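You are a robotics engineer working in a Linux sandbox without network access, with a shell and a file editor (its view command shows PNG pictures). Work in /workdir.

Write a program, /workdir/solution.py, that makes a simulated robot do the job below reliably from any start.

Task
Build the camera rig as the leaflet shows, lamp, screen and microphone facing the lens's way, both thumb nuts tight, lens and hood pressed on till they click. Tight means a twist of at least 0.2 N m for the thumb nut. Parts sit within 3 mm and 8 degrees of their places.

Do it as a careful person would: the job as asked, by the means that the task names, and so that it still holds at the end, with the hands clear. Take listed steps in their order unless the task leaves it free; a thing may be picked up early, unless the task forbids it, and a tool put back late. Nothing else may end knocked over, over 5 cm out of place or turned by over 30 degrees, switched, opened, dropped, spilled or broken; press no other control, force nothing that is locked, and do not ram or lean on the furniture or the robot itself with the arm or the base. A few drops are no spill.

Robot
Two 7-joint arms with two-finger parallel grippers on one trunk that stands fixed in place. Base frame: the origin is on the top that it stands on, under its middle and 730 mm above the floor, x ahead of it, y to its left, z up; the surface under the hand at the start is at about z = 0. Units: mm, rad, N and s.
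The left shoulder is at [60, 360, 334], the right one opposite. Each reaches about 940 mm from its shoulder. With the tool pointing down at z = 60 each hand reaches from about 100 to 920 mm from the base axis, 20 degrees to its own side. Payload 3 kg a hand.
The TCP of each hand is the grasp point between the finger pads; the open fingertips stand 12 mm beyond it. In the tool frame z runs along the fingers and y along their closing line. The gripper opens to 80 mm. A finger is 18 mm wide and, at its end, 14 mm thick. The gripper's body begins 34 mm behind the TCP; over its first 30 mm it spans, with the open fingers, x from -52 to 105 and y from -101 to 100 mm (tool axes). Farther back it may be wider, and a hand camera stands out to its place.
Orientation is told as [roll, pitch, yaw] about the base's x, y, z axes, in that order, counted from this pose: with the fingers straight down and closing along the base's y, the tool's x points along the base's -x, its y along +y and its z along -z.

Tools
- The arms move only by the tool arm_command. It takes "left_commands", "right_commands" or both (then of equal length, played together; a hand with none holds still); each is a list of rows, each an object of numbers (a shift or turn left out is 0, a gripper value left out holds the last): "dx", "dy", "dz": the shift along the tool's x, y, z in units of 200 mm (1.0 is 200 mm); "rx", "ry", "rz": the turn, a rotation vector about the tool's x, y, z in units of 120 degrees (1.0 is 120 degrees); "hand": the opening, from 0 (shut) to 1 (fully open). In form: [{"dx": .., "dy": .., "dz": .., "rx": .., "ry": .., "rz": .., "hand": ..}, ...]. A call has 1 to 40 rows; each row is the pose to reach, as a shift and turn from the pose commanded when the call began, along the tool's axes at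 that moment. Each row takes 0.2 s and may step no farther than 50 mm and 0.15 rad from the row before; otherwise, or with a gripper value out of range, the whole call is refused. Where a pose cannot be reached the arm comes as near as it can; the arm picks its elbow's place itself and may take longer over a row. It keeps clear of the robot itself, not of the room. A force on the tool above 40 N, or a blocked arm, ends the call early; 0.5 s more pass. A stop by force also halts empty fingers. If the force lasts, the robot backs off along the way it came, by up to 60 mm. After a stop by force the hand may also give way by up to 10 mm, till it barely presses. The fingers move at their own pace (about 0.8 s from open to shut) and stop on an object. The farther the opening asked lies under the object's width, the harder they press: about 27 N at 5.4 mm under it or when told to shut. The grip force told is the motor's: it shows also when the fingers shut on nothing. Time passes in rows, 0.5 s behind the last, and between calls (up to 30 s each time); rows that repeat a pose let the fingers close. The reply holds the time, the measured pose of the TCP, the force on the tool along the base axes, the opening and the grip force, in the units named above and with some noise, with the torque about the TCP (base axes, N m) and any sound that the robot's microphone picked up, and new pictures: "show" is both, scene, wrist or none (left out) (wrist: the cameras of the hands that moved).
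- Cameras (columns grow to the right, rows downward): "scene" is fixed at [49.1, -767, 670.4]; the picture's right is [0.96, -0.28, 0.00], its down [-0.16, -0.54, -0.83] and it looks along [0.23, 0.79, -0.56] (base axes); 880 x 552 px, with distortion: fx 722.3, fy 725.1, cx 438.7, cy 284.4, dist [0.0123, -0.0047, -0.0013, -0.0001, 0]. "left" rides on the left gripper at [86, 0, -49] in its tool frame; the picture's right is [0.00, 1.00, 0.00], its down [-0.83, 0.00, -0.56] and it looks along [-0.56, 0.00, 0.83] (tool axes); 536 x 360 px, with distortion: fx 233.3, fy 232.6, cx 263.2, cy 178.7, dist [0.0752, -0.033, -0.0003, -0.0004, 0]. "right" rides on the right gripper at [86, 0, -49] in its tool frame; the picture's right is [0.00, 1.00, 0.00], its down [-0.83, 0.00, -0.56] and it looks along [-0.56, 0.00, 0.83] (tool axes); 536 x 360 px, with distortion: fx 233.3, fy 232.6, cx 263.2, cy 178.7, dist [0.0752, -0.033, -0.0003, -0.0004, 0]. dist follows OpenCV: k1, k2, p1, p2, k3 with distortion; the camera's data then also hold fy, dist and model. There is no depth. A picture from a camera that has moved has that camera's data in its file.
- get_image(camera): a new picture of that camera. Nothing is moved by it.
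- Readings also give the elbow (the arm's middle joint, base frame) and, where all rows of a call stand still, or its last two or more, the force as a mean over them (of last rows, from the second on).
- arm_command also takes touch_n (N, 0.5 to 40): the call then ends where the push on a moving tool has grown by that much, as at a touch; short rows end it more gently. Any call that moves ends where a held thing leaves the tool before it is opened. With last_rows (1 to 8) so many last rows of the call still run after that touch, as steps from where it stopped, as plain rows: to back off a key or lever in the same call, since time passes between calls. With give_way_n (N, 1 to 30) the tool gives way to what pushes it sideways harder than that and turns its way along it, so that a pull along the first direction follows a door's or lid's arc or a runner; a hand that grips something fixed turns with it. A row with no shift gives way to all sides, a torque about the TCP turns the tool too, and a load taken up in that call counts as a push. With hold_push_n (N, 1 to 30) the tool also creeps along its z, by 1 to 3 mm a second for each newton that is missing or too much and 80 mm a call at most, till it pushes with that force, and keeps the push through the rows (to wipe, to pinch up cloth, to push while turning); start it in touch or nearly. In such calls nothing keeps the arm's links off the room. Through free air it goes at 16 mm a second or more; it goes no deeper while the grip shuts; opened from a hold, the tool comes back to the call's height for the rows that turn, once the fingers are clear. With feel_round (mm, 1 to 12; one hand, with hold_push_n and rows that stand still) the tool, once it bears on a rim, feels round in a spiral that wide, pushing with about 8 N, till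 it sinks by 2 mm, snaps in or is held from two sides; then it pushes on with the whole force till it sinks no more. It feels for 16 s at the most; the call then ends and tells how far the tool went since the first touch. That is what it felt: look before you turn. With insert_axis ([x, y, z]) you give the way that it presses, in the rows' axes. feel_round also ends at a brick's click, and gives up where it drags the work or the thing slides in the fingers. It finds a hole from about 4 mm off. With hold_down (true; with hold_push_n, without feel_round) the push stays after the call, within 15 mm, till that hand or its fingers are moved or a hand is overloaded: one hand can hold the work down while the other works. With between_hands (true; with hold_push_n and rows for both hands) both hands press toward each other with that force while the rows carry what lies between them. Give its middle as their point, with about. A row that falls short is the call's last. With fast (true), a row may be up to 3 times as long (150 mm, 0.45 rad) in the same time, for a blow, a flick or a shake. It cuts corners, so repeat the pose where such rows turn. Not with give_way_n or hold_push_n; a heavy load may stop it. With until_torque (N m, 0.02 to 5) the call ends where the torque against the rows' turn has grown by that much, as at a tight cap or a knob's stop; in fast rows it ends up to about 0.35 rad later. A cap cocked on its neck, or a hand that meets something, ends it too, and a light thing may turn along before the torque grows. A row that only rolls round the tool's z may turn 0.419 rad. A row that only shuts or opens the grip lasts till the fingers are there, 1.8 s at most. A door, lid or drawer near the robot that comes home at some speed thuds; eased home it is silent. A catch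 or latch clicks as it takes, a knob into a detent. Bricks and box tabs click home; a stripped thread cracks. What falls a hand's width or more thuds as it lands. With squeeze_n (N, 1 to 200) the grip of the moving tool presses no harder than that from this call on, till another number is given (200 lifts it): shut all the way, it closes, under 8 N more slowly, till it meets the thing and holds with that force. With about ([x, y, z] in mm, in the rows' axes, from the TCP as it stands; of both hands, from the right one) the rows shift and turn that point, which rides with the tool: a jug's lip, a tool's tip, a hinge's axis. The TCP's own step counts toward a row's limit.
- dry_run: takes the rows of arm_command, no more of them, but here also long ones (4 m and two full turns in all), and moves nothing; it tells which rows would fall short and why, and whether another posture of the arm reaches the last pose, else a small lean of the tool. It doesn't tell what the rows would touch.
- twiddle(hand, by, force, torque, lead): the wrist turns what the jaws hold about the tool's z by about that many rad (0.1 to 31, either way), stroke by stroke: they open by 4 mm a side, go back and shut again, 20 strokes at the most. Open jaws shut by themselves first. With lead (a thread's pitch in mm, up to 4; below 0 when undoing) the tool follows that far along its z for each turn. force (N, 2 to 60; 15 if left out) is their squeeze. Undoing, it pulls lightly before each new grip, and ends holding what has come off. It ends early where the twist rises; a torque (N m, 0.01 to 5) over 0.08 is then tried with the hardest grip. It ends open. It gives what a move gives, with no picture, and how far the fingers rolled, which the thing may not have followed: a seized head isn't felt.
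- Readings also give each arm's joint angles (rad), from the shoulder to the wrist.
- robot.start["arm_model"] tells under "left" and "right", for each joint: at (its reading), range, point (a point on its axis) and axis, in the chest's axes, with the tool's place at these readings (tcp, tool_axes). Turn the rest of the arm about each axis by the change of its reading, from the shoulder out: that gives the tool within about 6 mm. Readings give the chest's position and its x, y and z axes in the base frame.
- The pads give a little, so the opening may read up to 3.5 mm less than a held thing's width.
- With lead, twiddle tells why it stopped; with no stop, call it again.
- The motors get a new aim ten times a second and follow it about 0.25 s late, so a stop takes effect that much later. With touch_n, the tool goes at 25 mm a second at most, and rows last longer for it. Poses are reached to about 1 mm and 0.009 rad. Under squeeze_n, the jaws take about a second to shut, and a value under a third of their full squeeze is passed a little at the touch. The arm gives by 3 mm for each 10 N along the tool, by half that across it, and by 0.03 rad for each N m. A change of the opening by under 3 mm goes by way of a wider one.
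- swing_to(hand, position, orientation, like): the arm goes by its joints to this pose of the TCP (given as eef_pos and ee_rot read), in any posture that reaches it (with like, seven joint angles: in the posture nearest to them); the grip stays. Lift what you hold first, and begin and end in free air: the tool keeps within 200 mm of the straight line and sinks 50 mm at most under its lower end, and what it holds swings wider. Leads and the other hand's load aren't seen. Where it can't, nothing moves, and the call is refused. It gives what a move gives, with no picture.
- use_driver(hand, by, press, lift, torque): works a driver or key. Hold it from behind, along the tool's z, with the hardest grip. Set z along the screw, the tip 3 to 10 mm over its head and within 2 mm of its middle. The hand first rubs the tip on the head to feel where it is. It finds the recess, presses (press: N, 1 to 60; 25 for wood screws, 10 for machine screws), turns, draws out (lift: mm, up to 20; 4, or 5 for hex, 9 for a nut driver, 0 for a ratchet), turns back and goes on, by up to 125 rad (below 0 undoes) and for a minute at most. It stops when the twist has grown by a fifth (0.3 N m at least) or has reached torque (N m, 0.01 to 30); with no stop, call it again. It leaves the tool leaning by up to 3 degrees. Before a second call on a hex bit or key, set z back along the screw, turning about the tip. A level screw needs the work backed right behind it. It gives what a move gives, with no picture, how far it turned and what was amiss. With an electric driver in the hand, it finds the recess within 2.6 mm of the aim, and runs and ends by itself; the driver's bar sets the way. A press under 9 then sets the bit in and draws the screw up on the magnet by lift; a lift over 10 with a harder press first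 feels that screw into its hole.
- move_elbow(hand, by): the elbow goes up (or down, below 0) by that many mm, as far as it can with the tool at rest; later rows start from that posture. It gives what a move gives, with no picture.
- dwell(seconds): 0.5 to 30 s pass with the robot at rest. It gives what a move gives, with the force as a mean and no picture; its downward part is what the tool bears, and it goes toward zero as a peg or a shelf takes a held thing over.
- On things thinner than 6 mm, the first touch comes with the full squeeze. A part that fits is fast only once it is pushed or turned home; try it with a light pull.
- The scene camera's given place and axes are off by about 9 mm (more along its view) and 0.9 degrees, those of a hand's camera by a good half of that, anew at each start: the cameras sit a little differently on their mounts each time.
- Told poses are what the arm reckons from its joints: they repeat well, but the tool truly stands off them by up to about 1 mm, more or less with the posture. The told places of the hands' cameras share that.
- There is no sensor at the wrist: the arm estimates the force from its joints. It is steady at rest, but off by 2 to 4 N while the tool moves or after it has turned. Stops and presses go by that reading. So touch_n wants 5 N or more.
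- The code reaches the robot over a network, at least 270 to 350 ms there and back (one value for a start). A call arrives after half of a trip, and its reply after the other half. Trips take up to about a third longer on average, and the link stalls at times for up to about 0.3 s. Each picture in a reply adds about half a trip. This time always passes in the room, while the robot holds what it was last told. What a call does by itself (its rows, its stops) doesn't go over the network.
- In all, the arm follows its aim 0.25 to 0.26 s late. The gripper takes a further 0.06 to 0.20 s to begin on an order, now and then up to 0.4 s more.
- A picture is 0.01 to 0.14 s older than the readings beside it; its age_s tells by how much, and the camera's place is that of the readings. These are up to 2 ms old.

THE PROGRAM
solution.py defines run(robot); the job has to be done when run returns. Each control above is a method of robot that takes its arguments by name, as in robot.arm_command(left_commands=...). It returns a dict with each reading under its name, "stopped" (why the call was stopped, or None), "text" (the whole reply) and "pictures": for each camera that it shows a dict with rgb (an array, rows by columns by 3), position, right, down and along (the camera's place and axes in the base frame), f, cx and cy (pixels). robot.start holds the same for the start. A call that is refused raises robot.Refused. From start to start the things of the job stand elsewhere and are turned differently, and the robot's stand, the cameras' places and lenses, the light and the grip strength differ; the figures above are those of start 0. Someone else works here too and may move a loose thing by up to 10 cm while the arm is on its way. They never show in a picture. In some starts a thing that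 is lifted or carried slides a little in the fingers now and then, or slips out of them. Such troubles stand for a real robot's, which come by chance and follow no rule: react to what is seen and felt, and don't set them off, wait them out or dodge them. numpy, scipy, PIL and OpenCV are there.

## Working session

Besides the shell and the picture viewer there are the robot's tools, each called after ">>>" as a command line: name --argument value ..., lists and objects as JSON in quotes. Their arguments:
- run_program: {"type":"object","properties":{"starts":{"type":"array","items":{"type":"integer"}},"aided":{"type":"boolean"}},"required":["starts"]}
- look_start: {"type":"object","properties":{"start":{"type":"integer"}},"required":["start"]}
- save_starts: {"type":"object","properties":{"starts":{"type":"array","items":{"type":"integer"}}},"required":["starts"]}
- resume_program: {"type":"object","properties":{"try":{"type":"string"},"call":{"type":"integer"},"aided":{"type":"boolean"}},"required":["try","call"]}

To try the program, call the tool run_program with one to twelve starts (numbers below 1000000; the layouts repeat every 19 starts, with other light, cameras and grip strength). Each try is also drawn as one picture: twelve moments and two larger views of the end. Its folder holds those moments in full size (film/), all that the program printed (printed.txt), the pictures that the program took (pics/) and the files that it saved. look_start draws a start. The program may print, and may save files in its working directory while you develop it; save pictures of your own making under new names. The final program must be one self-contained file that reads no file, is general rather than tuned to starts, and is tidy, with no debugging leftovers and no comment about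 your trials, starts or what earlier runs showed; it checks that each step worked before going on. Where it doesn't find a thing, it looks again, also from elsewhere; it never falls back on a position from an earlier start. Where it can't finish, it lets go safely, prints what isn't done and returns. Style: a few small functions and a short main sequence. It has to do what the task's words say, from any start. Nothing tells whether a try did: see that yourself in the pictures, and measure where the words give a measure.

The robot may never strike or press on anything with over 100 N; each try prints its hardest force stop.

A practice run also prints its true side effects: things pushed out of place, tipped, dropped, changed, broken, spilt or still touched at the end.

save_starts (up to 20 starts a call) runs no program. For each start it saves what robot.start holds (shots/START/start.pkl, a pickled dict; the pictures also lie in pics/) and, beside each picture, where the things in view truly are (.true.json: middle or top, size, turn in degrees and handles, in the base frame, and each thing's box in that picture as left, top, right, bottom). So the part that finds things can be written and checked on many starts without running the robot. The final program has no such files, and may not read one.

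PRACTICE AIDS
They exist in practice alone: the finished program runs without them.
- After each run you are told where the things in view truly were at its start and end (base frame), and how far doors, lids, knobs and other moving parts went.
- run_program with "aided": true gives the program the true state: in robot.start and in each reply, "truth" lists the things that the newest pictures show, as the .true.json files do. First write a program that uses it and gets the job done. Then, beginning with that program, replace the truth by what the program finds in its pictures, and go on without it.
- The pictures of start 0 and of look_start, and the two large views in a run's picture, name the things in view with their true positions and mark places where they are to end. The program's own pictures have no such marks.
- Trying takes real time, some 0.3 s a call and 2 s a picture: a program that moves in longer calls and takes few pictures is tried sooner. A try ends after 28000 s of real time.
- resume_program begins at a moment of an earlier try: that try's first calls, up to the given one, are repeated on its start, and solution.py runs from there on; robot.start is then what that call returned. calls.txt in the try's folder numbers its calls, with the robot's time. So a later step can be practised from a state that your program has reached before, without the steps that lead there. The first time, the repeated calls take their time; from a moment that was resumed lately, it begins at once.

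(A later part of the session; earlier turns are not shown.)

```bash
cd /workdir; cat dev/j_plan.py
```

```text
from i_bench import *
# ---------------------------------------------------------------- choosing how to hold a part

TILTS = span(-60, 60, 12)
BY_X, BY_Y = turn(Z, 90), np.eye(4)
# Pinches: width, lie of the closing line, the pads' middle, its sideways shifts, the level that the tips stay above, awkwardness.
PINCHES = {
    'baseplate': [(18, BY_X, (55, 38, 112), (0,), 14, 0), (18, BY_Y, (55, 38, 112), (0,), 14, 0.3)],
    'release plate': [(70, BY_X, (0, 0, 0), (0, 11, -11), 0, 0), (40, BY_Y, (0, 0, 0), (0, 20, -20), 0, 0), (32, BY_X, (0, 0, 12), (0,), 11.5, 0.3),
                      (10, BY_Y, (0, 0, 12), (0,), 11.5, 0.5)],
    'power bank': [(32, BY_Y, (0, 0, 30), (0, 16, -16), 13, 0), (60, BY_X, (0, 0, 30), (0,), 13, 0)],
    'camera': [(53, BY_Y, (0, -3.5, 51), (0,), 0, 0), (46, BY_Y, (0, 0, 56), (38, -38), 0, 0.8)],
    'memory card': [(2.2, BY_X, (0, 0, 31), (0,), 20, 0)],
    'battery': [(18, BY_X, (0, 0, 40), (0,), 30, 0), (30, BY_Y, (0, 0, 40), (0,), 30, 0)],
    'side grip': [(27.8, BY_Y, (0, 0, 79), (0,), 0, 0)],
    'bridge bar': [(36, BY_Y, (0, 0, 0), (0, 20, -20, 45, -45, 70, -70), -0.5, 0), (12, BY_X, (-24, 0, 8), (0,), 7.5, 1)],
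    'thumb nut': [(27, BY_Y, (0, 0, 0), (0,), 3, 0)],
    'lens': [(48, BY_Y, (0, 0, 28), (0,), 8, 0)],
    'hood': [(53.6, BY_Y, (0, 0, 15), (0,), 0, 0)],
    'shock mount': [(24, BY_Y, (0, 0, 13), (0,), 0, 0), (20, BY_X, (0, 0, 13), (0,), 0, 0)],
    'lamp': [(56, BY_X, (0, 0, 40), (0,), 0, 0), (22, BY_Y, (0, 0, 42), (0, 12, -12), 0, 0.2)],
    'microphone': [(19, BY_X, (0, 0, 25), (0, 22), 0, 0)] + [(width, BY_X @ turn(X, roll), (0, 0, 25.5), (aside,), 0, 1)
                                                              for width, aside in ((19, 22), (17, -24)) for roll in (0, -24, 24)],
    'filter': [(3, BY_Y, (0, 0, 54), (0, 12, -12), 48, 0)],
    'windscreen': [(29.2, BY_Y, (0, 0, 19), (0,), 0, 0)],
    'monitor': [(20, BY_Y, (0, 0, 48), (0, 25, -25), 0, 0)],
}
# Picks in tight spots: how much wider the fingers open, and how far askew, rolled (both in degrees) and off centre they may come.
AWKWARD = [(10, (0, -5, 5), (0,), (0,)), (16, (0, -5, 5), (-7, 7, -12, 12), (0,)), (22, (-18, 18, -26, 26, -34, 34), (0,), (0,)),
           (30, (0, -5, 5), (0,), (-10, 10)), (55, (-25, 25, -45, 45), (0,), (0,))]
STRETCH = span(0, 240, 8)
ROOMY = 18.0
THIN = 6.0


class Hold:
    """The tool's pose in a part's frame, the width between the pads and how awkward it is."""

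    def __init__(self, pose, width, cost=0.0):
        self.pose, self.width, self.cost = pose, width, cost


def loose_parts(bench, but=None):
    """The parts that stand on the table by themselves and may be set aside."""
    return [thing for thing in bench.things if thing.name in PINCHES and thing.name != 'baseplate'
            and thing.parent is None and not in_holder(thing) and thing is not but]


def pad_contact(points, facing, rim):
    """For a part's surface in the tool frame: where the pads, less a rim, would bear, how far apart, and on how many points; None if they get no hold."""
    x, y, z = points.T
    beyond = np.maximum(np.abs(x) - 9, z - 12)
    pad = (beyond < 1.5) & (z > -8)
    sides = [points[pad & (beyond < -rim) & (side * facing > 0.97) & (side * y > np.max(side * y, where=pad, initial=-1e3) - 0.5)] for side in (1, -1)]
    if min(map(len, sides)):
        a, b = (side.mean(0) for side in sides)
        if a[1] - b[1] < 72 and np.linalg.norm((a - b)[::2]) < 3 and np.abs(y[beyond < 2] - (a[1] + b[1]) / 2).max() < (a[1] - b[1]) / 2 + 5:
            return (a + b) / 2, a[1] - b[1], min(map(len, sides))


def palm_is_clear(shape, pose):
    body = carried(HAND_BALLS, pose)
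    return (shape.depth(body[:, :3]) - body[:, 3]).min() > 1


@functools.lru_cache
def fallen_holds(name, now, then):
    """Ways to hold a part in one rest with which it can be set down in another (both by number): the firmest for each slant."""
    shape, rest, goal, found = SHAPES[name], rests(name)[now], rests(name)[then], []
    middle, height = shape.points.mean(0), apply(rest, shape.points)[:, 2].max()
    along, up = grid(span(-42, 42, 3), np.arange(0.4, height, 3)).T
    for yaw, tilt in grid((0, 90, 180, 270), span(-72, 72, 12 if now == then else 6)):
        slant = turn(Z, yaw) @ turn(Y, tilt) @ TOOL_DOWN
        lowest = lambda pose: (carried(hand_balls(50), frame(R=pose[:3, :3])) @ [0, 0, 1, -1]).min()
        poses = inv(rest) @ moved(np.tile(slant, (len(up), 1, 1)), np.outer(along, turn(Z, yaw)[:3, 0]) + np.outer(up - lowest(slant), Z))
        poses, offers = poses[(goal @ poses)[:, 2, 3] + lowest(goal @ poses[0]) > 0.3], []
        for pose in sorted(poses, key=lambda pose: np.linalg.norm(pose[:3, 3] - middle))[:60]:
            contact = pad_contact(apply(inv(pose), shape.points), shape.skin[:, 3:6] @ pose[:3, 1], 1.5 * (height > THIN))
            if contact and len(offers) < 20:
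                spot, width, count = contact
                lever = np.linalg.norm((spot - apply(inv(pose), middle))[::2])
                offers.append(Hold(pose @ shift(y=spot[1]), width, lever / 30 + 2 / count ** 0.5 + (tilt / 80) ** 2 + (goal @ pose)[2, 2] + 1))
        found += [hold for hold in sorted(offers, key=lambda hold: hold.cost) if palm_is_clear(shape, hold.pose)][:1]
    return found


def next_rest(part):
    """The rest that a fallen part is best turned to on its way to standing upright."""
    count = len(rests(part.name))
    effort = [[min((1 + hold.cost ** 2 for hold in fallen_holds(part.name, now, then)), default=0) if now not in (0, then) else 0
               for now in range(count)] for then in range(count)]
    following = shortest_path(np.array(effort, float), indices=0, return_predecessors=True)[1][rest_of(part)]
    if following < 0:
        raise Stuck(f'the {part.name} lies so that it cannot be stood up')
    return following


def holds(part, tilts=TILTS, back=3, up=0):
    """Ways to hold a part; if it stands upright, with the pads' middle back mm short of the pinch and up mm above it."""
    if has_fallen(part.name, part.pose):
        return fallen_holds(part.name, rest_of(part), rest_of(part))
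    found = []
    for width, lie, middle, shifts, level, cost in PINCHES[part.name]:
        for aside, flip, tilt in itertools.product(shifts, (0, 180)[:1 + (part.name in ONE_WAY)], tilts):
            lift = max(up, level + 1.5 + 9 * np.abs(turn(Y, tilt)[0, :3]).sum() - middle[2])
            pose = shift(*middle) @ lie @ shift(aside, 0, lift) @ turn(Z, flip) @ turn(Y, tilt) @ TOOL_DOWN @ shift(z=-back)
            if palm_is_clear(part.shape, pose) and (carried(HAND_BALLS, pose) @ [0, 0, 1, -1]).min() > 2.7:
                found.append(Hold(pose, width, cost + abs(tilt) / 100 + 0.1 * (tilt < 0) + abs(aside) / 50))
    return found


def cover(shape):
    """Small spheres all over a shape."""
    points = shape.points[np.unique(np.rint(shape.points / 7), axis=0, return_index=True)[1]]
    return np.c_[points, np.full(len(points), 1.0)]


def clearance(obstacles, poses, opening):
    """Room round the hand at each pose; the fingers may come 2.5 mm closer to things than the body."""
    shape = hand_balls(opening)
    return np.minimum(obstacles.hand_room(poses, shape[:len(HAND_BALLS)]) - 2.5, obstacles.hand_room(poses, shape[len(HAND_BALLS):]))


def way_out(obstacles, pose, way, length, opening, load=np.zeros((0, 4)), onward=Z):
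    """Shifts that lead length mm along way and then onward to where hand and load have most room, the least room on them and the last; None if blocked."""
    offsets = np.outer(np.minimum(STRETCH, length), way) + np.outer(np.maximum(STRETCH - length, 0), onward)
    poses, rooms, best = moved(np.tile(pose, (len(offsets), 1, 1)), offsets), [], (2.0, None)
    for i, out in enumerate(STRETCH >= length):
        if i % 5 == 0:
            rooms.extend(clearance(obstacles, poses[i:i + 5], opening))
        room = min(rooms[i], obstacles.hand_room(poses[i:i + 1], load)[0]) if out and len(load) else rooms[i]
        if out and room > best[0] + 1:
            best = room, (np.array([length * way, offsets[i]]), min(rooms[:i + 1]), min(room, ROOMY))
        if room < 0.2 or best[0] > ROOMY:
            break
    return best[1]


def roomier(way, other):
    return other if not way or other and other[2] > way[2] + 3 else way


class Stop:
    """Where a hand picks up or sets down: the hold, the part's pose, the opening, and the ways out when empty and when laden."""

    def __init__(self, hold, part_pose, opening, load, empty, laden):
        self.hold, self.part_pose, self.pose, self.opening, self.load = hold, part_pose, part_pose @ hold.pose, opening, load
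        self.empty, self.laden, self.cost = empty[0], laden[0], hold.cost / 2 + 1.5 / (1 + min(empty[1], laden[1])) + max(0, 10 - min(empty[2], laden[2])) / 10
        self.arm, self.postures, self.askew = None, None, False

    def along(self, way):
        """Tool poses from the stop to the end of one of its ways."""
        offsets = np.vstack([np.linspace(0 * Z, way[0], 5), np.linspace(*way, 4)[1:]])
        return moved(np.tile(self.pose, (len(offsets), 1, 1)), offsets)

    def sweep(self):
        """Spheres that cover what the arm and its load pass through."""
        hand, spheres = hand_balls(self.opening), [self.arm.chain.link_balls(self.postures[:1])[1][0] + [0, 0, 0, 4]]
        for way, shape in ((self.empty, hand), (self.laden, np.vstack([hand, self.load]))):
            spheres += [carried(shape, pose) for pose in self.along(way)]
        return np.vstack(spheres)


def reachable(arm, obstacles, stops):
    """Copies of those stops whose ways the arm can follow, with its postures at the stop and at the ends of both ways."""
    shape, poses = HAND_BALLS[::6], np.array([stop.pose for stop in stops])
    q, cost = arm.postures(poses, obstacles, shape, -8)
    postures = [q]
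    for ways in np.array([(stop.empty, stop.laden) for stop in stops]).transpose(1, 2, 0, 3):
        end = q
        for offsets in ways:
            end, ok = arm.chain.solve(moved(poses, offsets), end, 7)
            cost[~ok | (arm.chain.slack(end) < 0.05) | (obstacles.arm_room(arm.chain, end, shape) < -8)] = np.inf
        postures.append(end)
    failures = sum((np.abs(poses - shunned).max(1) < [0.3, 0.3, 0.3, 25]).all(1) for shunned in arm.shunned)
    cost += np.where(failures < 2, 2 * failures, np.inf)
    for k in np.flatnonzero(np.isfinite(cost)):
        stop = copy.copy(stops[k])
        stop.arm, stop.postures, stop.cost = arm, np.array(postures)[:, k], stop.cost + cost[k]
        yield stop


def skewed(poses, hold, yaw, roll, aside):
    """Poses of a part, turned about the vertical, tipped across the pinch and shifted along it."""
    pinch, closing = (poses @ hold.pose)[:, :3, 3], (poses @ hold.pose)[:, :3, 1]
    tipped = moved(poses, -pinch)
    tipped[:, :3] = Rotation.from_rotvec(np.radians(roll) * np.cross(Z, closing)).as_matrix() @ tipped[:, :3]
    return moved(turn(Z, yaw) @ moved(tipped, aside * closing), pinch)


def stops_at(bench, part, poses, options, wider, length, without=(), lifted=True, skews=((0, 0, 0),)):
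    """Stops for the optional holds on a part at any of the poses, with any of the skews from the pinch.

    The fingers open by wider mm, the part leaves by length mm along its own z (upwards if it has fallen), and the things without are ignored.
    """
    arms = [part.parent] if part.parent in bench.arms else bench.arms
    obstacles, spheres, stops = bench.obstacles(arms[0], [part, *without], parked=True), cover(SHAPES[part.name]), []
    fallen = has_fallen(part.name, poses[0])
    for hold in options:
        opening, load = min(80, hold.width + wider), carried(spheres, inv(hold.pose))
        turned = np.vstack([skewed(poses, hold, *skew) for skew in skews])
        for part_pose in turned[clearance(obstacles, turned @ hold.pose, opening) > 0.2]:
            pose, up = part_pose @ hold.pose, Z if fallen else part_pose[:3, 2]
            empty = way_out(obstacles, pose, -pose[:3, 2], 56, opening) or way_out(obstacles, pose, Z, 56, opening)
            laden = way_out(obstacles, pose, up, length, opening, load) if empty and lifted else empty
            for onward in unit(0.3 * Z + np.array([pose[:3, 1], -pose[:3, 1], -pose[:3, 2]])) if len(skews) > 1 else ():
                empty = roomier(empty, way_out(obstacles, pose, -pose[:3, 2], 24, opening, onward=onward))
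                laden = empty and roomier(laden, way_out(obstacles, pose, up, 16, hold.width, load, onward))
            if laden:
                stops.append(Stop(hold, part_pose, opening, load, empty, laden))
    return [stop for arm in arms if stops for stop in reachable(arm, bench.obstacles(arm, [part, *without], parked=True), stops)]


def picks_of(bench, part, options, without=()):
    return stops_at(bench, part, part.pose @ symmetries(part.name), options, 14, 24, without)


def awkward_picks(bench, part, without):
    """Stops at a part that is hard to get at: steep or shallow pinches, or fingers that come askew and move it as they shut."""
    options = [hold for back, up in ((3, 0), (8, 0), (8, 6)) for hold in holds(part, span(-72, 72, 12), back, up)
               if part.shape.depth(apply(hold.pose, 7 * Z)) < 0]
    itself, others = Obstacles(part.points(), bench.bounds, None), bench.obstacles(bench.arms[0], [part, *without])
    bench = copy.copy(bench)
    bench.parked = {arm: spheres - [0, 0, 0, 20] for arm, spheres in bench.parked.items()}
    for wider, *skews in AWKWARD:
        stops = [stop for stop in stops_at(bench, part, part.pose @ symmetries(part.name), options, wider, 24, without, skews=grid(*skews))
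                 if others.hand_room(moved(stop.pose, 6 * Z)[None], stop.load)[0] > 2
                 and apply(stop.pose, grid((0,), (-stop.opening / 2, stop.opening / 2), (8,)))[:, 2].max() < part.points()[:, 2].max()
                 and clearance(itself, stop.along(stop.empty), stop.opening).min() > 1]
        for stop in stops:
            stop.askew = True
        if stops:
            return stops
    return []


def places_for(bench, part, step, options, without=()):
    if part.name == 'thumb nut':
        options = [hold for hold in options if hold.pose[2, 2] < -0.998 and abs(hold.pose[0, 3]) < 2]
    return stops_at(bench, part, step.goal(bench) @ symmetries(part.name), options, 7, step.depth + 14, without)


def cheapest(stops):
    return min(stops, key=lambda stop: stop.cost, default=None)


def best_pair(picks, places):
    """The cheapest pick and place that share arm and hold; None if there are none."""
    best = {(stop.arm, stop.hold): stop for stop in sorted(places, key=lambda stop: -stop.cost)}
    pairs = [(pick, best[pick.arm, pick.hold]) for pick in picks if (pick.arm, pick.hold) in best]
    return min(pairs, key=lambda pair: pair[0].cost + pair[1].cost, default=None)


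def note_blockers(stops, things):
    """Notes for each stop which of the things are in its way, and adds their number to its cost."""
    for stop in stops:
        spheres = stop.sweep()
        stop.blockers = []
        for thing in things:
            near = spheres[np.linalg.norm(spheres[:, :3] - thing.centre, axis=1) < spheres[:, 3] + thing.shape.radius + 5]
            if len(near) and (thing.shape.depth(apply(inv(thing.pose), near[:, :3])) - near[:, 3]).min() < 4:
                stop.blockers.append(thing)
        stop.cost += len(stop.blockers)
    return stops


def free_spots(bench, part, number, count=10):
    """Spots on the table with room all round, away from the rig and its front, best first: for each the part in a rest, turned every way."""
    rest = rests(part.name)[number]
    leaflet, bases = bench.named('leaflet')[0].pose, np.vstack([bench.named('baseplate')[0].pose[None], bench.kept_free])
    spots = grid(span(180, leaflet[0, 3] + 80, 20), leaflet[1, 3] + span(-330, 370, 20))
    trunks = [apply(shift(*arm.chain.points[0]), 90 * cylinder(90, (0, 1), 'white').ring(90, 10)) for arm in bench.arms]
    points = np.vstack([bench.obstacles(bench.arms[0], [part]).tree.data, *trunks, *apply(bases, SHAPES['baseplate'].points[::9])])
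    room = cKDTree(points[:, :2]).query(spots)[0] - np.hypot(*apply(rest, SHAPES[part.name].points)[:, :2].T).max()
    x, y, _ = apply(inv(bases[-1]), np.c_[spots, 0 * room]).T
    from_rig = np.hypot(np.maximum(np.abs(x) - 100, 0), np.maximum(np.abs(y + 90) - 150, 0))
    from_trunk = np.min([np.linalg.norm(spots - arm.chain.points[0][:2], axis=1) for arm in bench.arms], 0)
    score = np.where(room > 12, np.minimum(room, 90) + 0.4 * np.minimum(from_rig, 110) + 0.3 * np.minimum(from_trunk, 300), -np.inf)
    for _ in range(count):
        best = spots[score.argmax()]
        if np.isfinite(score.max()):
            yield shift(*best) @ SPINS[::2] @ rest
        score[np.linalg.norm(spots - best, axis=1) < 45] = -np.inf
```

```bash
cd /workdir; cat dev/i_bench.py dev/h_find.py
```

```text
from g_survey import *
from h_find import *
# ---------------------------------------------------------------- the robot and what it knows of its table

MAST = Shape(cylinder(55, (0, 40), 'slate'), block((-130, 50), 34, (0, 85), 'slate'), block((-90, -4), 22, (0, 900), 'slate'), step=7).points
# Camera places for the left arm (the right one mirrors them), each with the bearing and dip of the view.
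SURVEY = [((400, 430, 400), 15, 45), ((450, 340, 400), 35, 62), ((410, 380, 400), 0, 85), ((270, 300, 400), 0, 88), ((250, 80, 400), -35, 88),
          ((420, -20, 400), -60, 75), ((430, 200, 385), -45, 50), ((400, 60, 370), 0, 40), ((440, -40, 400), 55, 55), ((430, 130, 400), 85, 80)]
NEXT_DOOR = [((440, -560, 400), 0, 45), ((470, -330, 400), -15, 52)]
# Parts that are easily told apart come first, so that they hide their pixels from the search for the others.
SEARCH_ORDER = ('baseplate', 'camera', 'release plate', 'filter', 'memory card', 'bridge bar', 'side grip', 'side grip', 'battery', 'power bank',
                'shock mount', 'thumb nut', 'thumb nut', 'windscreen', 'lens', 'monitor', 'hood', 'lamp', 'microphone')
IN_HOLDER = {name: Shape(*SHAPES[name].solids, holder) for name, holder in HOLDERS.items()}
SURE = 0.8


def in_holder(part):
    return part.shape is IN_HOLDER.get(part.name)


def sight(bearing, dip):
    return (turn(Z, bearing) @ turn(Y, dip))[:3, 0]


def camera_at(place, bearing, dip):
    """The tool pose that puts the hand camera at a place, looking along a bearing and down by dip degrees."""
    return shift(*place) @ turn(Z, bearing) @ turn(Y, dip - 55.8) @ TOOL_DOWN @ shift(*-CAMERA_MOUNT[:3, 3])


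class Bench:
    """Both arms, the things of known shape, other clutter and the flat bounds of the room."""

    def __init__(self, robot):
        self.robot, self.arms = robot, [Arm(robot, side) for side in ('left', 'right')]
        self.things, self.lost, self.bounds = [], [], np.array([[*Z, 272]])
        self.clutter = self.stands = np.zeros((0, 3))
        self.parked, self.kept_free = {}, np.zeros((0, 4, 4))

    def other(self, arm):
        return self.arms[arm is self.arms[0]]

    def named(self, name):
        return [thing for thing in self.things if thing.name == name]

    def rig(self):
        return [thing for thing in self.things if thing.lineage()[-1].name == 'baseplate']

    def standing(self, without=()):
        """The things that no hand holds."""
        return [thing for thing in self.things if thing.lineage()[-1].parent is None and thing not in without]

    def obstacles(self, arm, without=(), parked=False):
        other = self.other(arm)
        points = np.vstack([MAST, self.clutter, self.stands] + [thing.points() for thing in self.standing(without)])
        return Obstacles(points, self.bounds, self.parked[other] if parked else other.spheres())

    def look(self, arm, hide_load=False):
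        picture = self.robot.get_image(camera=arm.side)['pictures'][arm.side]
        hidden = np.vstack([self.other(arm).spheres(snug=True), arm.chain.trunk_balls(), carried(arm.load + [0, 0, 0, 5], arm.pose)[:hide_load * len(arm.load)]])
        snapshot(self, arm, picture, hidden)  # dev
        return View(picture, arm, hidden)

    def go(self, arm, poses):
        """Takes the tool to the first of the poses that it can reach on a clear way; False if there is none."""
        obstacles = self.obstacles(arm)
        postures, costs = arm.postures(np.array(poses), obstacles, arm.shape(), 8)
        return any(arm.travel(q, obstacles) for q in postures[np.isfinite(costs)][:4])

    def park(self, arm):
        home = shift(330, arm.outward * 430, 480) @ TOOL_DOWN
        if np.abs(gap(arm.pose, home)).max() > 10 and not self.go(arm, [home]):
            raise Trouble(f'the {arm.side} arm finds no way to its side')
        self.parked[arm] = arm.spheres()


def take_survey(bench, stray=0):
    """Pictures of the whole table from both hands, from places up to stray mm off the usual ones."""
    views = []
    for arm in bench.arms:
        bench.park(bench.other(arm))
        mirrored = [((x, arm.outward * y, z), arm.outward * bearing, dip) for (x, y, z), bearing, dip in SURVEY]
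        for place, bearing, dip in NEXT_DOOR * (arm.side == 'right') + mirrored:
            if bench.go(arm, [camera_at(place + stray * RNG.uniform((-1, -0.5, 0), (0.3, 0.5, 0.5)), bearing, dip)]):
                views.append(bench.look(arm, hide_load=True))
    bench.park(bench.arms[1])
    return views


def table_area(bench, margin=0):
    """Low and high corner of the stretch of table in front of the leaflet."""
    x, y = bench.named('leaflet')[0].pose[:2, 3]
    return (40, y - 520 - margin), (x + 190, y + 500)


def look_round(bench, point, nearest=270):
    """Pictures of a place from several sides."""
    views = []
    for arm in sorted(bench.arms, key=lambda arm: abs(np.linalg.norm((point - arm.chain.points[0])[:2]) - 480) + 150 * bool(arm.held)):
        if len(views) < 3:
            bench.park(bench.other(arm))
            facing = np.degrees(np.arctan2(*(point - arm.chain.points[0])[1::-1]))
            for bearing, dip in ((-75, 50), (0, 45), (0, 85), (75, 50)):
                places = [point - (nearest + more) * sight(facing + bearing, dip) for more in (0, 60, 130, 200)]
                if bench.go(arm, [camera_at(place, facing + bearing, dip) for place in places]):
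                    views.append(bench.look(arm, hide_load=True))
    return views


def look_across(bench, arm):
    """A picture from the other hand (if it has room) of what a hand holds, from where much of it shows beside the fingers."""
    other, part, hand = bench.other(arm), arm.held, carried(hand_balls(arm.opening), arm.pose)
    points, offers = some(part.points(), 50), []
    for bearing, dip, distance in grid(span(0, 340, 20), (5, 18, 32), (190, 250, 330)):
        eye = part.centre - distance * sight(bearing, dip)
        past_hand = np.linalg.norm(np.cross(unit(points - eye)[:, None], hand[:, :3] - eye), axis=2) > hand[:, 3]
        shown = past_hand.all(1) & (trace(bench.standing(), eye, points - eye)[0] > 1)
        offers.append((shown.mean() * np.clip(0.3 + abs(sight(bearing, dip) @ arm.pose[:3, 1]), 0, 1) / distance, camera_at(eye, bearing, dip + 18)))
    poses = [pose for _, pose in sorted(offers, key=lambda offer: -offer[0])[:110]]
    views = [bench.look(other)] if bench.go(other, poses) else []
    bench.park(other)
    return views


def find_part(name, votes, views, others):
    return find(name, IN_HOLDER.get(name, SHAPES[name]), shift(z=5 * (name in HOLDERS)), votes, views, others)


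def find_parts(bench, views, enough):
    """Adds the parts that are not yet known. Returns the others: their names and the likeliest things."""
    votes, doubtful = Votes(views, bench.things, *table_area(bench)), []
    wanted = [(name, SURE) for k, name in enumerate(SEARCH_ORDER) if SEARCH_ORDER[:k + 1].count(name) > len(bench.named(name))]
    for k, (name, least) in enumerate(wanted):
        belief, thing = find_part(name, votes, views, bench.things)
        log('found', name, float(belief)) if belief < 0.85 else None  # dev
        if belief > least:
            bench.things.append(thing)
        elif [name for name, _ in wanted[:k + 1]].count(name) <= SEARCH_ORDER.count(name):
            wanted.append((name, enough))
        else:
            doubtful.append((name, thing))
    return doubtful


def map_room(bench, views):
    """Sharpens the camera mounts on the parts, and notes the walls and the clutter."""
    parts = [thing for thing in bench.things if thing.name in SHAPES]
    fit([on_table(part) for part in parts] + [Leeway(arm.mount, (3, 3, 3, 0.5, 0.5, 0.5)) for arm in bench.arms]
        + [Leeway(view, (0.4, 0.4, 0.4, 0.06, 0.06, 0.06)) for view in views], views, bench.things, (3, 2), 150)
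    for arm in bench.arms:
        arm.mount.seat = arm.mount.local
    fit([on_table(leaflet, (4, 4, 0, 0, 0, 0.5)) for leaflet in bench.named('leaflet')], views, bench.things)
    clutter = find_clutter(views, bench.things, *table_area(bench, 220))
    apart = cKDTree(np.vstack([thing.points()[:, :2] for thing in bench.things])).query(clutter[:, :2])[0]
    bench.clutter = clutter[(apart > 22) & (clutter @ bench.bounds[1, :3] - bench.bounds[1, 3] > 140)]
    bench.bounds[0, 3] = 0


def note_walls(bench):
    """Takes the back wall to be right behind the leaflets' stands, and the left wall some way from the first leaflet."""
    feet = np.array([shift(*leaflet.pose[:2, 3]) @ turn(Z, heading(leaflet.pose)) for leaflet in bench.named('leaflet')])
    bench.stands = apply(feet, STAND).reshape(-1, 3)
    back = max(bench.stands[:, 0].max(), (feet[:, 0, 3].min() + 224) * (len(feet) > 1))
    bench.bounds = np.array([bench.bounds[0], [*-X, -back], [*-Y, -feet[0, 1, 3] - 635]])


def explore(bench):
    """Looks the table over till the leaflet and all parts are found."""
    for arm in bench.arms:
        arm.move(moved(arm.pose, Z * max(0, 400 - arm.pose[2, 3])))
    views, doubtful = [], []
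    for k, enough in enumerate((SURE, 0.75, 0.7, 0.62, 0.55)):
        places = [thing.centre for _, thing in doubtful if thing]
        views += sum((look_round(bench, place) for place in places), []) if places and k != 3 else take_survey(bench, 25 * k)
        bench.things = bench.things or find_leaflets(calibrate(bench.arms, views), views)
        doubtful = [('leaflet', None)]
        if bench.things:
            note_walls(bench)
            doubtful = find_parts(bench, views, enough)
        if not doubtful:
            map_room(bench, views)
            save(bench, '_explored')  # dev
            return
    raise Stuck('these are nowhere to be seen: ' + ', '.join(name for name, _ in doubtful))
from f_parts import *
# ---------------------------------------------------------------- finding the parts

CELL = 4.0


def some(rows, count):
    return rows[RNG.permutation(len(rows))[:count]]


def upper_skin(shape, pose):
    return shape.skin[(shape.skin[:, 6] != UNSURE[1]) & (shape.skin[:, 3:6] @ pose[2, :3] > -0.3)]


def unexplained(view, things):
    """Which pixels of a view show none of the things."""
    mask = view.mask.astype(np.uint8)
    for thing in things:
        for solid in thing.shape.solids:
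            c = apply(inv(view.camera) @ thing.pose, solid.hull)
            if c[:, 2].min() > 5:
                cv2.fillConvexPoly(mask, cv2.convexHull(np.rint(view.pixels(c)).astype(np.int32)), 0)
    return mask > 0


class Cells:
    """The space over a stretch of the table, as columns of small cubes."""

    def __init__(self, low, high):
        self.ground = grid(*[np.arange(a, b, CELL) for a, b in zip(low[:2], high)], (0,))
        self.heights = np.arange(low[2], high[2], CELL)
        self.size = np.array([len(np.arange(a, b, CELL)) for a, b in zip(low, high)])

    def seen_in(self, view):
        """Batches of the columns that a view shows, with the pixels of their cubes."""
        near = np.flatnonzero(view.mask[view.index(view.project(self.ground[:, None] + np.outer(self.heights[::8], Z)))].any(1))
        for columns in np.array_split(near, 1 + len(near) // 1500):
            yield columns, view.index(view.project(self.ground[columns, None] + np.outer(self.heights, Z)))


class Votes(Cells):
    """For each cube the share (0 to 255) of the views that show each colour there."""

    def __init__(self, views, known, low, high):
        super().__init__((*low, 0), (*high, 95))
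        self.count = np.zeros((len(self.ground), len(self.heights)), np.uint8)
        total = np.zeros((*self.count.shape, len(COLOURS)), np.uint16)
        for view in views:
            mask, tone = unexplained(view, known), view.tones.astype(np.float32)
            looks = np.stack([((likeness(tone, tones(0.85 * colour)) if k else view.bare) * mask * 255).astype(np.uint8) for k, colour in enumerate(COLOURS)], -1)
            for columns, at in self.seen_in(view):
                total[columns] += looks[at]
                self.count[columns] += mask[at]
        self.planes = np.empty(total.shape[::-1], np.uint8)
        for k, plane in enumerate(self.planes):
            plane[:] = (total[..., k] / (self.count + np.float32(0.5))).T

    def poses(self, shape, rest, yaws, others, most=900):
        """The poses that the votes favour: the shape's colours within it, the bare table round it."""
        low = lambda rows: rows[rows[:, 2] < self.heights[-1]]
        skin = upper_skin(shape, rest)
        skin = some(low(np.c_[apply(rest, skin[:, :3] - 1.5 * skin[:, 3:6]), skin[:, 6]]), 50)
        edges = apply(rest, shape.main_edges[shape.main_edges[:, 13] == 0, :3])
        edges = some(low(edges[edges[:, 2] > 3]), 40)
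        ways, outline = shape.solids[0].ring(16, 6), apply(rest, shape.points)
        rim = outline[(outline @ ways.T).argmax(0)] + 9 * ways
        rim[:, 2] = outline[:, 2].mean()
        samples = np.vstack([skin, np.c_[np.vstack([edges, rim]), np.zeros(len(edges) + len(rim))]])
        weights = np.concatenate([np.full(len(rows), weight / len(rows), np.float32) for rows, weight in ((skin, 1), (edges, -1), (rim, 0.5))])
        middle = int(np.clip(apply(rest, shape.centre)[2] / CELL, 1, 4))
        busy = ((self.planes[0, middle] < 150) & (self.count[:, middle] > 0)).reshape(self.size[:2])
        columns = np.flatnonzero(ndimage.binary_dilation(busy, iterations=3) | ~busy.any())
        for other in others:
            columns = columns[other.shape.depth(apply(inv(other.pose), self.ground[columns] + 8 * Z)) > 5]
        strides = np.array([self.size[1], 1, self.size[0] * self.size[1]])
        turns = np.array([turn(Z, yaw) for yaw in yaws])
        offsets = np.rint(apply(turns, samples[:, :3]) / CELL).astype(int) @ strides + samples[:, 3].astype(int) * self.size.prod()
        score = lambda rows: np.array([weights @ self.planes.take(row[:, None] + columns, mode='clip') for row in rows])
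        columns = np.sort(columns[np.argsort(-score(offsets[::4]).max(0))[:1500]])
        scores = score(offsets)
        k, column = np.unravel_index(np.argsort(-np.ravel(scores))[:most], (len(yaws), len(columns)))
        return moved(np.array([turn(Z, yaw) @ rest for yaw in yaws])[k], self.ground[columns[column]])


def pose_scores(shape, poses, views, masks):
    """How well edges and colours bear out the shape at each pose."""
    edges, skin = some(shape.main_edges, 70), some(upper_skin(shape, poses[0]), 50)
    expected = tones(shaded(skin[:, 6].astype(int), skin[:, 3:6] @ poses[0, :3, :3].T))
    sums = np.zeros((4, len(poses)))
    for view, mask in zip(views, masks):
        near = np.flatnonzero(view.mask[view.index(view.project(apply(poses, shape.centre[None])[:, 0]))])
        T, seen = inv(view.camera) @ poses[near], np.where(mask, 1, 0.25) * view.mask
        eye = inv(T)[:, None, :3, 3]
        points, tangent, shown, _ = facing_edges(edges, eye)
        pixels = view.pixels(apply(T, points))
        way, at = unit(view.pixels(apply(T, points + tangent)) - pixels), view.index(pixels)
        slant = view.slant[at]
        agree = slant[..., 0] * (way[..., 0] ** 2 - way[..., 1] ** 2) + 2 * slant[..., 1] * way[..., 0] * way[..., 1]
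        sums[:2, near] += [(agree * shown * mask[at]).sum(1), (shown * seen[at]).sum(1)]
        at, shown = view.index(view.pixels(apply(T, skin[:, :3]))), (unit(eye - skin[:, :3]) * skin[:, 3:6]).sum(-1) > 0.15
        like = likeness(view.tones[at], expected) - 0.5 * view.bare[at] * (skin[:, 6] != UNSURE[0])
        sums[2:, near] += [(like * shown * mask[at]).sum(1), (shown * seen[at]).sum(1)]
    return sums[0] / (sums[1] + 10) + 0.6 * sums[2] / (sums[3] + 8)


def colour_match(thing, views, others):
    """How well each colour of a thing is borne out where the views should show it."""
    skin = thing.shape.skin[thing.shape.skin[:, 6] != UNSURE[1]]
    skin = np.vstack([skin[skin[:, 6] == c][::1 + (skin[:, 6] == c).sum() // 120] for c in np.unique(skin[:, 6])])
    world, normals, colours = apply(thing.pose, skin[:, :3]), skin[:, 3:6] @ thing.pose[:3, :3].T, skin[:, 6].astype(int)
    total, count = np.zeros((2, len(COLOURS)))
    for view in views:
        eye, at = view.camera[:3, 3], view.index(view.project(world))
        t, first, _ = trace([thing, *others], eye, world - eye)
        shown = view.mask[at] & (t > 0.995) & (first == colours) & ((unit(eye - world) * normals).sum(1) > 0.2)
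        total += np.bincount(colours, shown * likeness(view.tones[at], tones(shaded(colours, normals))), len(total))
        count += np.bincount(colours, shown, len(total))
    weight = np.minimum(count, 60) ** 0.5
    return (weight * total / (count + 1e-6)).sum() / (weight.sum() + 1e-6)


def showing(views, thing, most=7):
    """The nearest views that have the thing in them."""
    return sorted((v for v in views if v.mask[v.index(v.project(thing.centre))]), key=lambda v: np.linalg.norm(v.camera[:3, 3] - thing.centre))[:most]


def settle(thing, views, others, reaches=(5, 3, 2), most=120, yaws=None):
    """Fits a roughly placed thing, also turned in ways that look alike, and returns how well it is then borne out."""
    views, others, tried = showing(views, thing), [other for other in others if other is not thing], []
    pivot, lookalikes = (thing.centre, (0, 180)) if thing.pose[2, 2] < 0.98 else (thing.pose[:3, 3], LOOKALIKES.get(thing.name, (0,)))
    for thing.local in [swivelled(thing.pose, pivot, yaw) for yaw in yaws or lookalikes]:
        support = fit([on_table(thing)], views, others, reaches, most)[0]
        tried.append((support + 0.6 * colour_match(thing, views, others), thing.local))
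    belief, thing.local = max(tried, key=lambda t: t[0])
    return belief


def find(name, shape, rest, votes, views, others):
    """The likeliest place of a shape that lies as rest puts it: how well it is borne out, and the thing."""
    yaws = [0] if abs(rest[2, 2]) > 0.99 and name in ROUND else span(0, 360, np.clip(250 / shape.radius, 3, 12))[1:]
    poses = votes.poses(shape, rest, yaws, others)
    scores = pose_scores(shape, poses, views, [unexplained(view, others) for view in views])
    best, top = (0.0, None), scores.max()
    for _ in range(7):
        k = scores.argmax()
        if scores[k] < 0.7 * top or best[0] > 1:
            break
        thing = Thing(name, shape, poses[k])
        best = max(best, (settle(thing, views, others), thing), key=lambda b: b[0])
        scores[np.linalg.norm(poses[:, :3, 3] - poses[k, :3, 3], axis=1) < 6] = -1
    return best


def find_clutter(views, known, low, high):
    """Points of whatever else stands on the table: cells that hardly any view shows as plain ground."""
    cells = Cells((*low, 6), (*high, 130))
    busy, plain = np.zeros((2, len(cells.ground), len(cells.heights)), np.uint8)
    for view in views:
        mask = unexplained(view, known)
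        signs = ndimage.binary_erosion(mask, iterations=4) & ~view.plain, mask & view.plain
        for columns, at in cells.seen_in(view):
            busy[columns] += signs[0][at]
            plain[columns] += signs[1][at]
    solid = (busy >= 3 + 4 * plain).reshape(cells.size)
    labels, _ = ndimage.label(solid, np.ones((3, 3, 3)))
    solid &= np.isin(np.arange(labels.max() + 1), labels[..., :4])[labels] & (np.bincount(labels.ravel()) > 40)[labels]
    columns, levels = np.nonzero((solid & ~ndimage.binary_erosion(solid)).reshape(busy.shape))
    return cells.ground[columns] + np.outer(cells.heights[levels], Z)
```

```bash
cd /workdir; cat dev/c_arm.py dev/d_motion.py
```

```text
from a_geometry import *
# ---------------------------------------------------------------- the arm's shape and kinematics


def balls(xs, ys, zs, radius):
    centres = grid(np.atleast_1d(xs), np.atleast_1d(ys), np.atleast_1d(zs))
    return np.c_[centres, np.full(len(centres), radius)]


def carried(spheres, pose):
    return np.c_[apply(pose, spheres[:, :3]), spheres[:, 3]]


HAND_BALLS = np.vstack([
    balls((-10, 10), span(-94, 94, 10), -42, 8.5), balls(0, span(-84, 84, 14), (-56, -74), 20),
    balls(0, span(-82, 82, 16), -96, 24), balls(0, 0, (-95, -110), 36), balls(0, 0, (-135, -165), 50),
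    balls(0, (-50, -72, -92), -118, 14), balls(45, 45, -135, 32),
    balls(-41, (-7, 7), (-53, -63, -73), 13.5), balls(92, 0, -63, 22),
    *[balls(x, 0, -92 + 0.44 * (x - 30), 8) for x in span(30, 80, 8)]])
# A rough cover with the berth that the robot keeps between its hand and itself.
WIDE_HAND = np.vstack([balls(0, span(-82, 82, 41), -62, 42), balls(0, (-24, 24), -6, 32), balls((-38, 92), 0, -63, 36), balls(12, 12, -135, 62)])
FINGER_BALLS = np.vstack([
    balls((-6, 0, 6), (3.5, 10.5), (8.5, 3, -3), 3.7), balls((-5, 0, 5), 13, -10, 5),
    balls((-5, 5), 16, -17, 6.5), balls((-4, 4), 19, (-25, -32), 8)])


def hand_balls(opening):
    """Spheres (x, y, z, radius) that cover the gripper, in the tool frame."""
    finger = FINGER_BALLS + [0, opening / 2, 0, 0]
    return np.vstack([HAND_BALLS, finger, finger * [1, -1, 1, 1]])


class Chain:
    """Forward and inverse kinematics of one arm, for many postures at once."""

    def __init__(self, start, side):
        model = start['arm_model'][side]
        chest = frame(start['chest position'], np.array(start['chest axes']).T)
        self.at, self.limits = np.array(model['at']), np.array(model['range'])
        self.points = apply(chest, np.array(model['point']))
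        self.axes = unit(np.array(model['axis']) @ chest[:3, :3].T)
        self.tool = chest @ frame(model['tcp'], Rotation.from_matrix(np.array(model['tool_axes']).T).as_matrix())
        self.cross = np.array([np.cross(np.eye(3), axis) for axis in self.axes])

    def forward(self, q):
        """Tool poses, joint places and joint axes."""
        R, t, places, axes = np.eye(3)[None].repeat(len(q), 0), np.zeros((len(q), 3)), [], []
        for point, axis, K, angle in zip(self.points, self.axes, self.cross, (q - self.at).T[..., None, None]):
            places.append(R @ point + t)
            axes.append(R @ axis)
            R = R @ (np.eye(3) + np.sin(angle) * K + (1 - np.cos(angle)) * (K @ K))
            t = places[-1] - R @ point
        T = np.eye(4)[None].repeat(len(q), 0)
        T[:, :3, :3], T[:, :3, 3] = R, t
        return T @ self.tool, np.stack(places, 1), np.stack(axes, 1)

    def slack(self, q):
        return np.minimum(q - self.limits[:, 0], self.limits[:, 1] - q).min(-1)

    def solve(self, goals, q, rounds=12, relax=0.0):
        """Postures near q for the goals, and whether they reach; relax draws them off the joint limits."""
        middle, half = self.limits.mean(1), np.ptp(self.limits, axis=1) / 2
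        for left in range(rounds, -1, -1):
            T, places, axes = self.forward(q)
            twist = Rotation.from_matrix(goals[..., :3, :3] @ T[:, :3, :3].transpose(0, 2, 1)).as_rotvec()
            error = np.c_[(goals[..., :3, 3] - T[:, :3, 3]) / 300, twist]
            if not left:
                return q, np.linalg.norm(error, axis=1) < 0.003
            Jt = np.concatenate([np.cross(axes, T[:, None, :3, 3] - places) / 300, axes], 2)
            J = Jt.transpose(0, 2, 1)
            u = (q - middle) / half
            pull = -relax * (left > 3) * (u ** 7 + [0, 0, 0.4, 0, 0.1, 0, 0] * u)
            rest = error[..., None] - J @ pull[..., None]
            step = (Jt @ np.linalg.solve(J @ Jt + 1e-3 * np.eye(6), rest))[..., 0] + pull
            step /= np.maximum(1, np.abs(step).max(1) / 0.5)[:, None]
            q = np.clip(q + step, self.limits[:, 0] + 0.03, self.limits[:, 1] - 0.03)

    def seeds(self, goals):
        """Elbow-up postures that face the goals: three elbow leans and two wrist turns for each."""
        out = goals[:, :3, 3] - 150 * goals[:, :3, 2] - self.points[0]
        bearing, sign = np.arctan2(out[:, 1], out[:, 0]), self.axes[0, 2]
        yaw = np.arctan2(-goals[:, 0, 1], goals[:, 1, 1])
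        roll = (sign * (bearing - yaw) + 0.785 + np.pi) % (2 * np.pi) - np.pi - 0.785
        rolls = (np.clip(roll, -3.4, 1.8), np.clip(roll - 2 * np.pi * np.sign(roll + 0.785), -3.4, 1.8))
        one = np.ones(len(goals))
        return np.stack([np.stack([sign * bearing - lean, -0.2 * one, lean * one, 2.3 * one, 0 * one, one, r], 1)
                         for lean in (0, -0.8, 0.8) for r in rolls], 1)

    def link_balls(self, q):
        """Tool poses and spheres that cover the shoulder, upper arm, forearm and wrist."""
        T, P, A = self.forward(q)
        along = unit(P[:, 5] - P[:, 3])
        down = T[:, :3, 2]
        wrist = P[:, 6] - 107 * down
        spheres = [(P[:, 1] + s * A[:, 1], 66) for s in (-74, 0, 74)]
        spheres += [(P[:, 1] + s * (P[:, 2] - P[:, 1]), 68) for s in (0.3, 0.55, 0.8)]
        spheres += [(P[:, 3] + s * A[:, 3], 66) for s in (-55, 0, 55)]
        spheres += [(P[:, 5] - s * np.sign((along * A[:, 4]).sum(1))[:, None] * A[:, 4], 66) for s in (300, 235, 170)]
        spheres += [(P[:, 5] - s * along + t * A[:, 5], 60) for s in (0, 85) for t in (-65, 0, 65)]
        spheres += [(wrist, 56), (wrist - 40 * down, 52)]
        return T, np.stack([np.c_[c, np.full(len(q), r)] for c, r in spheres], 1)

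    def trunk_balls(self):
        x, y, _ = self.points[0]
        return np.vstack([balls(x, y, (25, 70), 80), balls(x, y, (120, 160, 200), 66), balls(x, y, 260, 90), balls((x - 90, x - 45), (y - 40, y + 40), 25, 66)])
from c_arm import *
# ---------------------------------------------------------------- obstacles and moving

CAMERA_MOUNT = frame((86, 0, -49), Rotation.from_matrix(np.array([[0, 1, 0], [-0.8274, 0, -0.5617], [-0.5617, 0, 0.8274]]).T).as_matrix())
FAR = 30.0


class Mount:
    """Where a hand camera sits in its tool's frame."""
    local = seat = CAMERA_MOUNT


class Obstacles:
    """Surface points of things, flat bounds (normal, offset) and spheres of the robot."""

    def __init__(self, points, bounds, spheres):
        self.tree, self.bounds, self.spheres = cKDTree(points, leafsize=32, balanced_tree=False), bounds, spheres

    def room(self, centres, radii):
        """Least gap (FAR at most) between each set of spheres and the things and bounds."""
        gaps = (centres @ self.bounds[:, :3].T - self.bounds[:, 3]).min(-1) - radii
        for pick in (radii < 10, (radii >= 10) & (radii < 40), radii >= 40):
            if pick.any():
                found = self.tree.query(centres[:, pick], distance_upper_bound=radii[pick].max() + FAR)[0]
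                gaps[:, pick] = np.minimum(gaps[:, pick], found - radii[pick])
        return np.minimum(gaps.min(1), FAR)

    def hand_room(self, poses, shape):
        return self.room(apply(poses, shape[:, :3]), shape[:, 3])

    def arm_rooms(self, chain, q, shape):
        """Gaps of the hand and of the links from the things, and of the arm from the rest of the robot, with some extra berth."""
        T, links = chain.link_balls(q)
        gaps = [self.hand_room(T, shape), self.room(links[:, 3:, :3], links[0, 3:, 3]) - 12]
        rough = np.concatenate([links, np.c_[apply(T, WIDE_HAND[:, :3]), np.tile(WIDE_HAND[:, 3:], (len(q), 1, 1))]], 1)
        for own, others, berth in ((rough[:, 3:], self.spheres[None], 22), (rough[:, 12:], chain.trunk_balls()[None], 8), (rough[:, 12:], links[:, :4], -20)):
            apart = np.linalg.norm(own[:, :, None, :3] - others[:, None, :, :3], axis=-1) - own[:, :, None, 3] - others[:, None, :, 3]
            gaps.append(apart.min((1, 2)) - berth)
        return np.stack(gaps, 1)

    def arm_room(self, chain, q, shape):
        return self.arm_rooms(chain, q, shape).min(1)


def between(A, B, step, degrees):
    """Poses along the straight way from A (left out) to B."""
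    v = gap(A, B)
    n = int(np.ceil(max(np.linalg.norm(v[:3]) / step, np.linalg.norm(v[3:]) / degrees, 1e-6)))
    return [A @ nudge(v * i / n) for i in range(1, n + 1)]


def find_path(chain, start, goal, clear):
    """Postures that lead from start to goal by straight joint moves, all passing clear(); None if there are none."""
    def free(a, b):
        steps = span(0, 1, 0.03 / max(np.abs(b - a).max(), 0.03))
        return all(clear(a + s[:, None] * (b - a)).all() for s in (steps[::4], steps))

    def shortened(way):
        k = next(k for k in range(len(way) - 1, 0, -1) if k == 1 or free(way[0], way[k]))
        return [way[k]] + (shortened(way[k:]) if k + 1 < len(way) else [])

    if free(start, goal):
        return [goal]
    trees = [[start]], [[goal]]
    for k in range(500):
        near, far = trees[k % 2], trees[1 - k % 2]
        way, rise = (near[0], 70 * (1 + k // 2) * Z) if k < 8 else (near[RNG.integers(len(near))], RNG.normal(50 * Z, 60))
        q = chain.solve(moved(chain.forward(way[-1][None])[0], rise), way[-1][None], 6)[0][0]
        if k >= 8 and k % 4 > 1:
            q = np.clip(q + 0.3 * (far[RNG.integers(len(far))][-1] - q) + RNG.normal(0, 0.2, 7), *(chain.limits + [0.1, -0.1]).T)
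        if chain.slack(q) > 0.05 and clear(q[None])[0] and free(way[-1], q):
            near.append(way + [q])
            for other in sorted(far, key=lambda other: np.abs(other[-1] - q).max() - chain.forward(other[-1][None])[0][0, 2, 3] / 200)[:3]:
                if free(q, other[-1]):
                    return shortened((near[-1] + other[::-1])[::1 - 2 * (k % 2)])
    return None


class Arm:
    """One arm with its gripper and camera."""

    def __init__(self, robot, side):
        self.robot, self.side, self.chain = robot, side, Chain(robot.start, side)
        self.mount, self.outward = Mount(), 1 if side == 'left' else -1
        self.held, self.hold, self.grip, self.load = None, None, None, np.zeros((0, 4))
        self.way_back, self.shunned, self.short = [], [], False
        self.read(robot.start)
        self.aim = self.pose

    def read(self, reply):
        self.reply = reply
        value = lambda name: np.array(reply[f'{self.side}_{name}'], float)
        self.pose = frame(value('eef_pos'), Rotation.from_euler('xyz', value('ee_rot')).as_matrix()) @ TOOL_DOWN
        self.q, self.force, self.torque = value('joint angles'), value('force'), value('wrist_torque')
        self.opening = float(value('opening'))
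        return reply

    def is_empty(self):
        """Whether the fingers have shut on nothing, since what they held has slipped out."""
        return self.opening < 0.3 * self.hold.width

    def shape(self):
        return np.vstack([hand_balls(self.opening), self.load])

    def spheres(self, snug=False):
        """Cover of the whole arm: wide for the other one to avoid, or snug to mask it in pictures."""
        hand = hand_balls(self.opening) + [0, 0, 0, 1.5] if snug else np.vstack([WIDE_HAND, self.load[::10] + [0, 0, 0, 10]])
        return np.vstack([self.chain.trunk_balls(), self.chain.link_balls(self.q[None])[1][0], carried(hand, self.pose)])

    def follow(self, poses, opening=None, **options):
        """Plays the poses as rows of one call."""
        rows = []
        for T in poses:
            v = gap(self.aim, T) / [200, 200, 200, 120, 120, 120]
            rows.append(dict(zip(('dx', 'dy', 'dz', 'rx', 'ry', 'rz'), v.tolist())))
            if opening is not None:
                rows[-1]['hand'] = float(np.clip(opening / 80, 0, 1))
        reply = self.read(self.robot.arm_command(**{self.side + '_commands': rows}, **options))
        self.short = 'out of reach' in reply['text']
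        log('SHORT') if self.short else None  # dev
        self.aim = self.pose if reply['stopped'] or self.short else poses[-1]
        return reply

    def move(self, *goals, step=30, **options):
        """Goes straight from goal to goal."""
        poses = [pose for a, b in zip((self.aim, *goals), goals) for pose in between(a, b, step, 7)]
        for i in range(0, len(poses), 36):
            reply = self.follow(poses[i:i + 36], **options)
            if reply['stopped'] or self.short:
                break
        return reply

    def gets_to(self, *goals, **options):
        """Whether a move gets there. A touch counts when it is felt twice, since the force reading jumps as the joints start."""
        stopped = self.move(*goals, **options)['stopped']
        if stopped and 'touch_n' in options:
            stopped = self.move(goals[-1], **options)['stopped']
        return not stopped and np.abs(gap(self.pose, goals[-1])).max() < 4

    def reach(self, *goals, **options):
        if not self.gets_to(*goals, **options):
            raise Trouble(f'the {self.side} hand cannot get to its place')

    def roll(self, angle, step, **options):
        """Turns the tool about its z by so many rad."""
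        return self.follow([self.aim @ turn(Z, np.degrees(a)) for a in span(0, angle, step)[1:]] or [self.aim], **options)

    def ease_to(self, goal):
        """A small correction, which stops at a touch."""
        if np.abs(gap(self.aim, goal)).max() > 30:
            raise Trouble(f'the {self.side} hand is far from its place')
        self.reach(goal, step=4, touch_n=9)

    def back_out(self):
        way, self.way_back = self.way_back, []
        if way and not self.gets_to(*way, step=20) and self.short:
            for goal in way:
                self.swing(self.chain.solve(goal[None], self.q[None], 12, 0.1)[0][0])

    def twiddle(self, **options):
        reply = self.read(self.robot.twiddle(hand=self.side, **options))
        self.aim = self.pose
        return reply

    def set_opening(self, opening):
        return self.follow([self.aim], opening)

    def swing(self, end):
        """Makes a straight joint move, in pieces so short that the arm has no cause to take a way of its own, as it would to keep a load level."""
        start, shares = self.q, span(0, 1, 0.1)[:, None]
        T = self.chain.forward(start + shares * (end - start))[0]
        chord = T[0] + shares[..., None] * (T[-1] - T[0])
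        tipped = np.linalg.norm(unit(chord[:, 2, :3]) - T[:, 2, :3], axis=1).max() if self.held else 0
        if tipped > 0.07 or np.linalg.norm(T - chord, axis=1)[:, 3].max() > 120 or T[:, 2, 3].min() < chord[:, 2, 3].min() - 30:
            self.swing((start + end) / 2)
            return self.swing(end)
        angles = Rotation.from_matrix((T[-1] @ TOOL_DOWN)[:3, :3]).as_euler('xyz')
        try:
            stopped = self.read(self.robot.swing_to(hand=self.side, position=T[-1, :3, 3].tolist(), orientation=angles.tolist(), like=end.tolist()))['stopped']
            self.aim = self.pose if stopped else T[-1]
        except self.robot.Refused:
            stopped = self.move(*T[1:])['stopped']
        elbows = self.chain.forward(np.array([self.q, end]))[1][:, 3]
        if stopped or np.abs(gap(self.pose, T[-1])).max() > 4 or np.linalg.norm(elbows[0] - elbows[1]) > 60:
            raise Trouble(f'the {self.side} arm does not get through')

    def postures(self, goals, obstacles, shape, margin):
        """For each goal the best clear posture and its cost (infinite where there is none)."""
        seeds = np.concatenate([self.chain.seeds(goals), np.tile(self.q, (len(goals), 1, 1))], 1)
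        q, ok = self.chain.solve(np.repeat(goals, seeds.shape[1], 0), seeds.reshape(-1, 7), 18, 0.5)
        slack, room = self.chain.slack(q), np.full(len(q), -np.inf)
        ok &= slack > 0.06
        if ok.any():
            room[ok] = obstacles.arm_room(self.chain, q[ok], shape)
        cost = 0.25 * np.abs(q - self.q).max(1) + 3 * np.maximum(0, 0.5 - slack) + 0.3 * np.abs(q[:, 2]) + np.maximum(0, 0.9 - q[:, 3])
        cost = np.where(room > margin, cost + np.maximum(0, 6 - room) / 10, np.inf).reshape(len(goals), -1)
        best = cost.argmin(1)
        return q.reshape(len(goals), -1, 7)[np.arange(len(goals)), best], cost.min(1)

    def travel(self, q, obstacles):
        """Goes to a posture on a clear way; False if there is none."""
        shape = self.shape()
        if obstacles.hand_room(self.pose[None], shape)[0] < -1:
            self.move(self.aim @ shift(z=-45), step=5, touch_n=15)
        ends = np.array([self.q, q])
        tight = obstacles.arm_rooms(self.chain, ends, shape) - 1.5

        def clear(margin):
            least = lambda qs: np.minimum(margin, (tight + 3 * margin * np.abs(qs[:, None] - ends).max(2)[..., None]).min(1))
            return lambda qs: (obstacles.arm_rooms(self.chain, qs, shape) > least(qs)).all(1)

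        path = find_path(self.chain, self.q, q, clear(14)) or find_path(self.chain, self.q, q, clear(6))
        for waypoint in path or ():
            self.swing(waypoint)
        return path is not None
```

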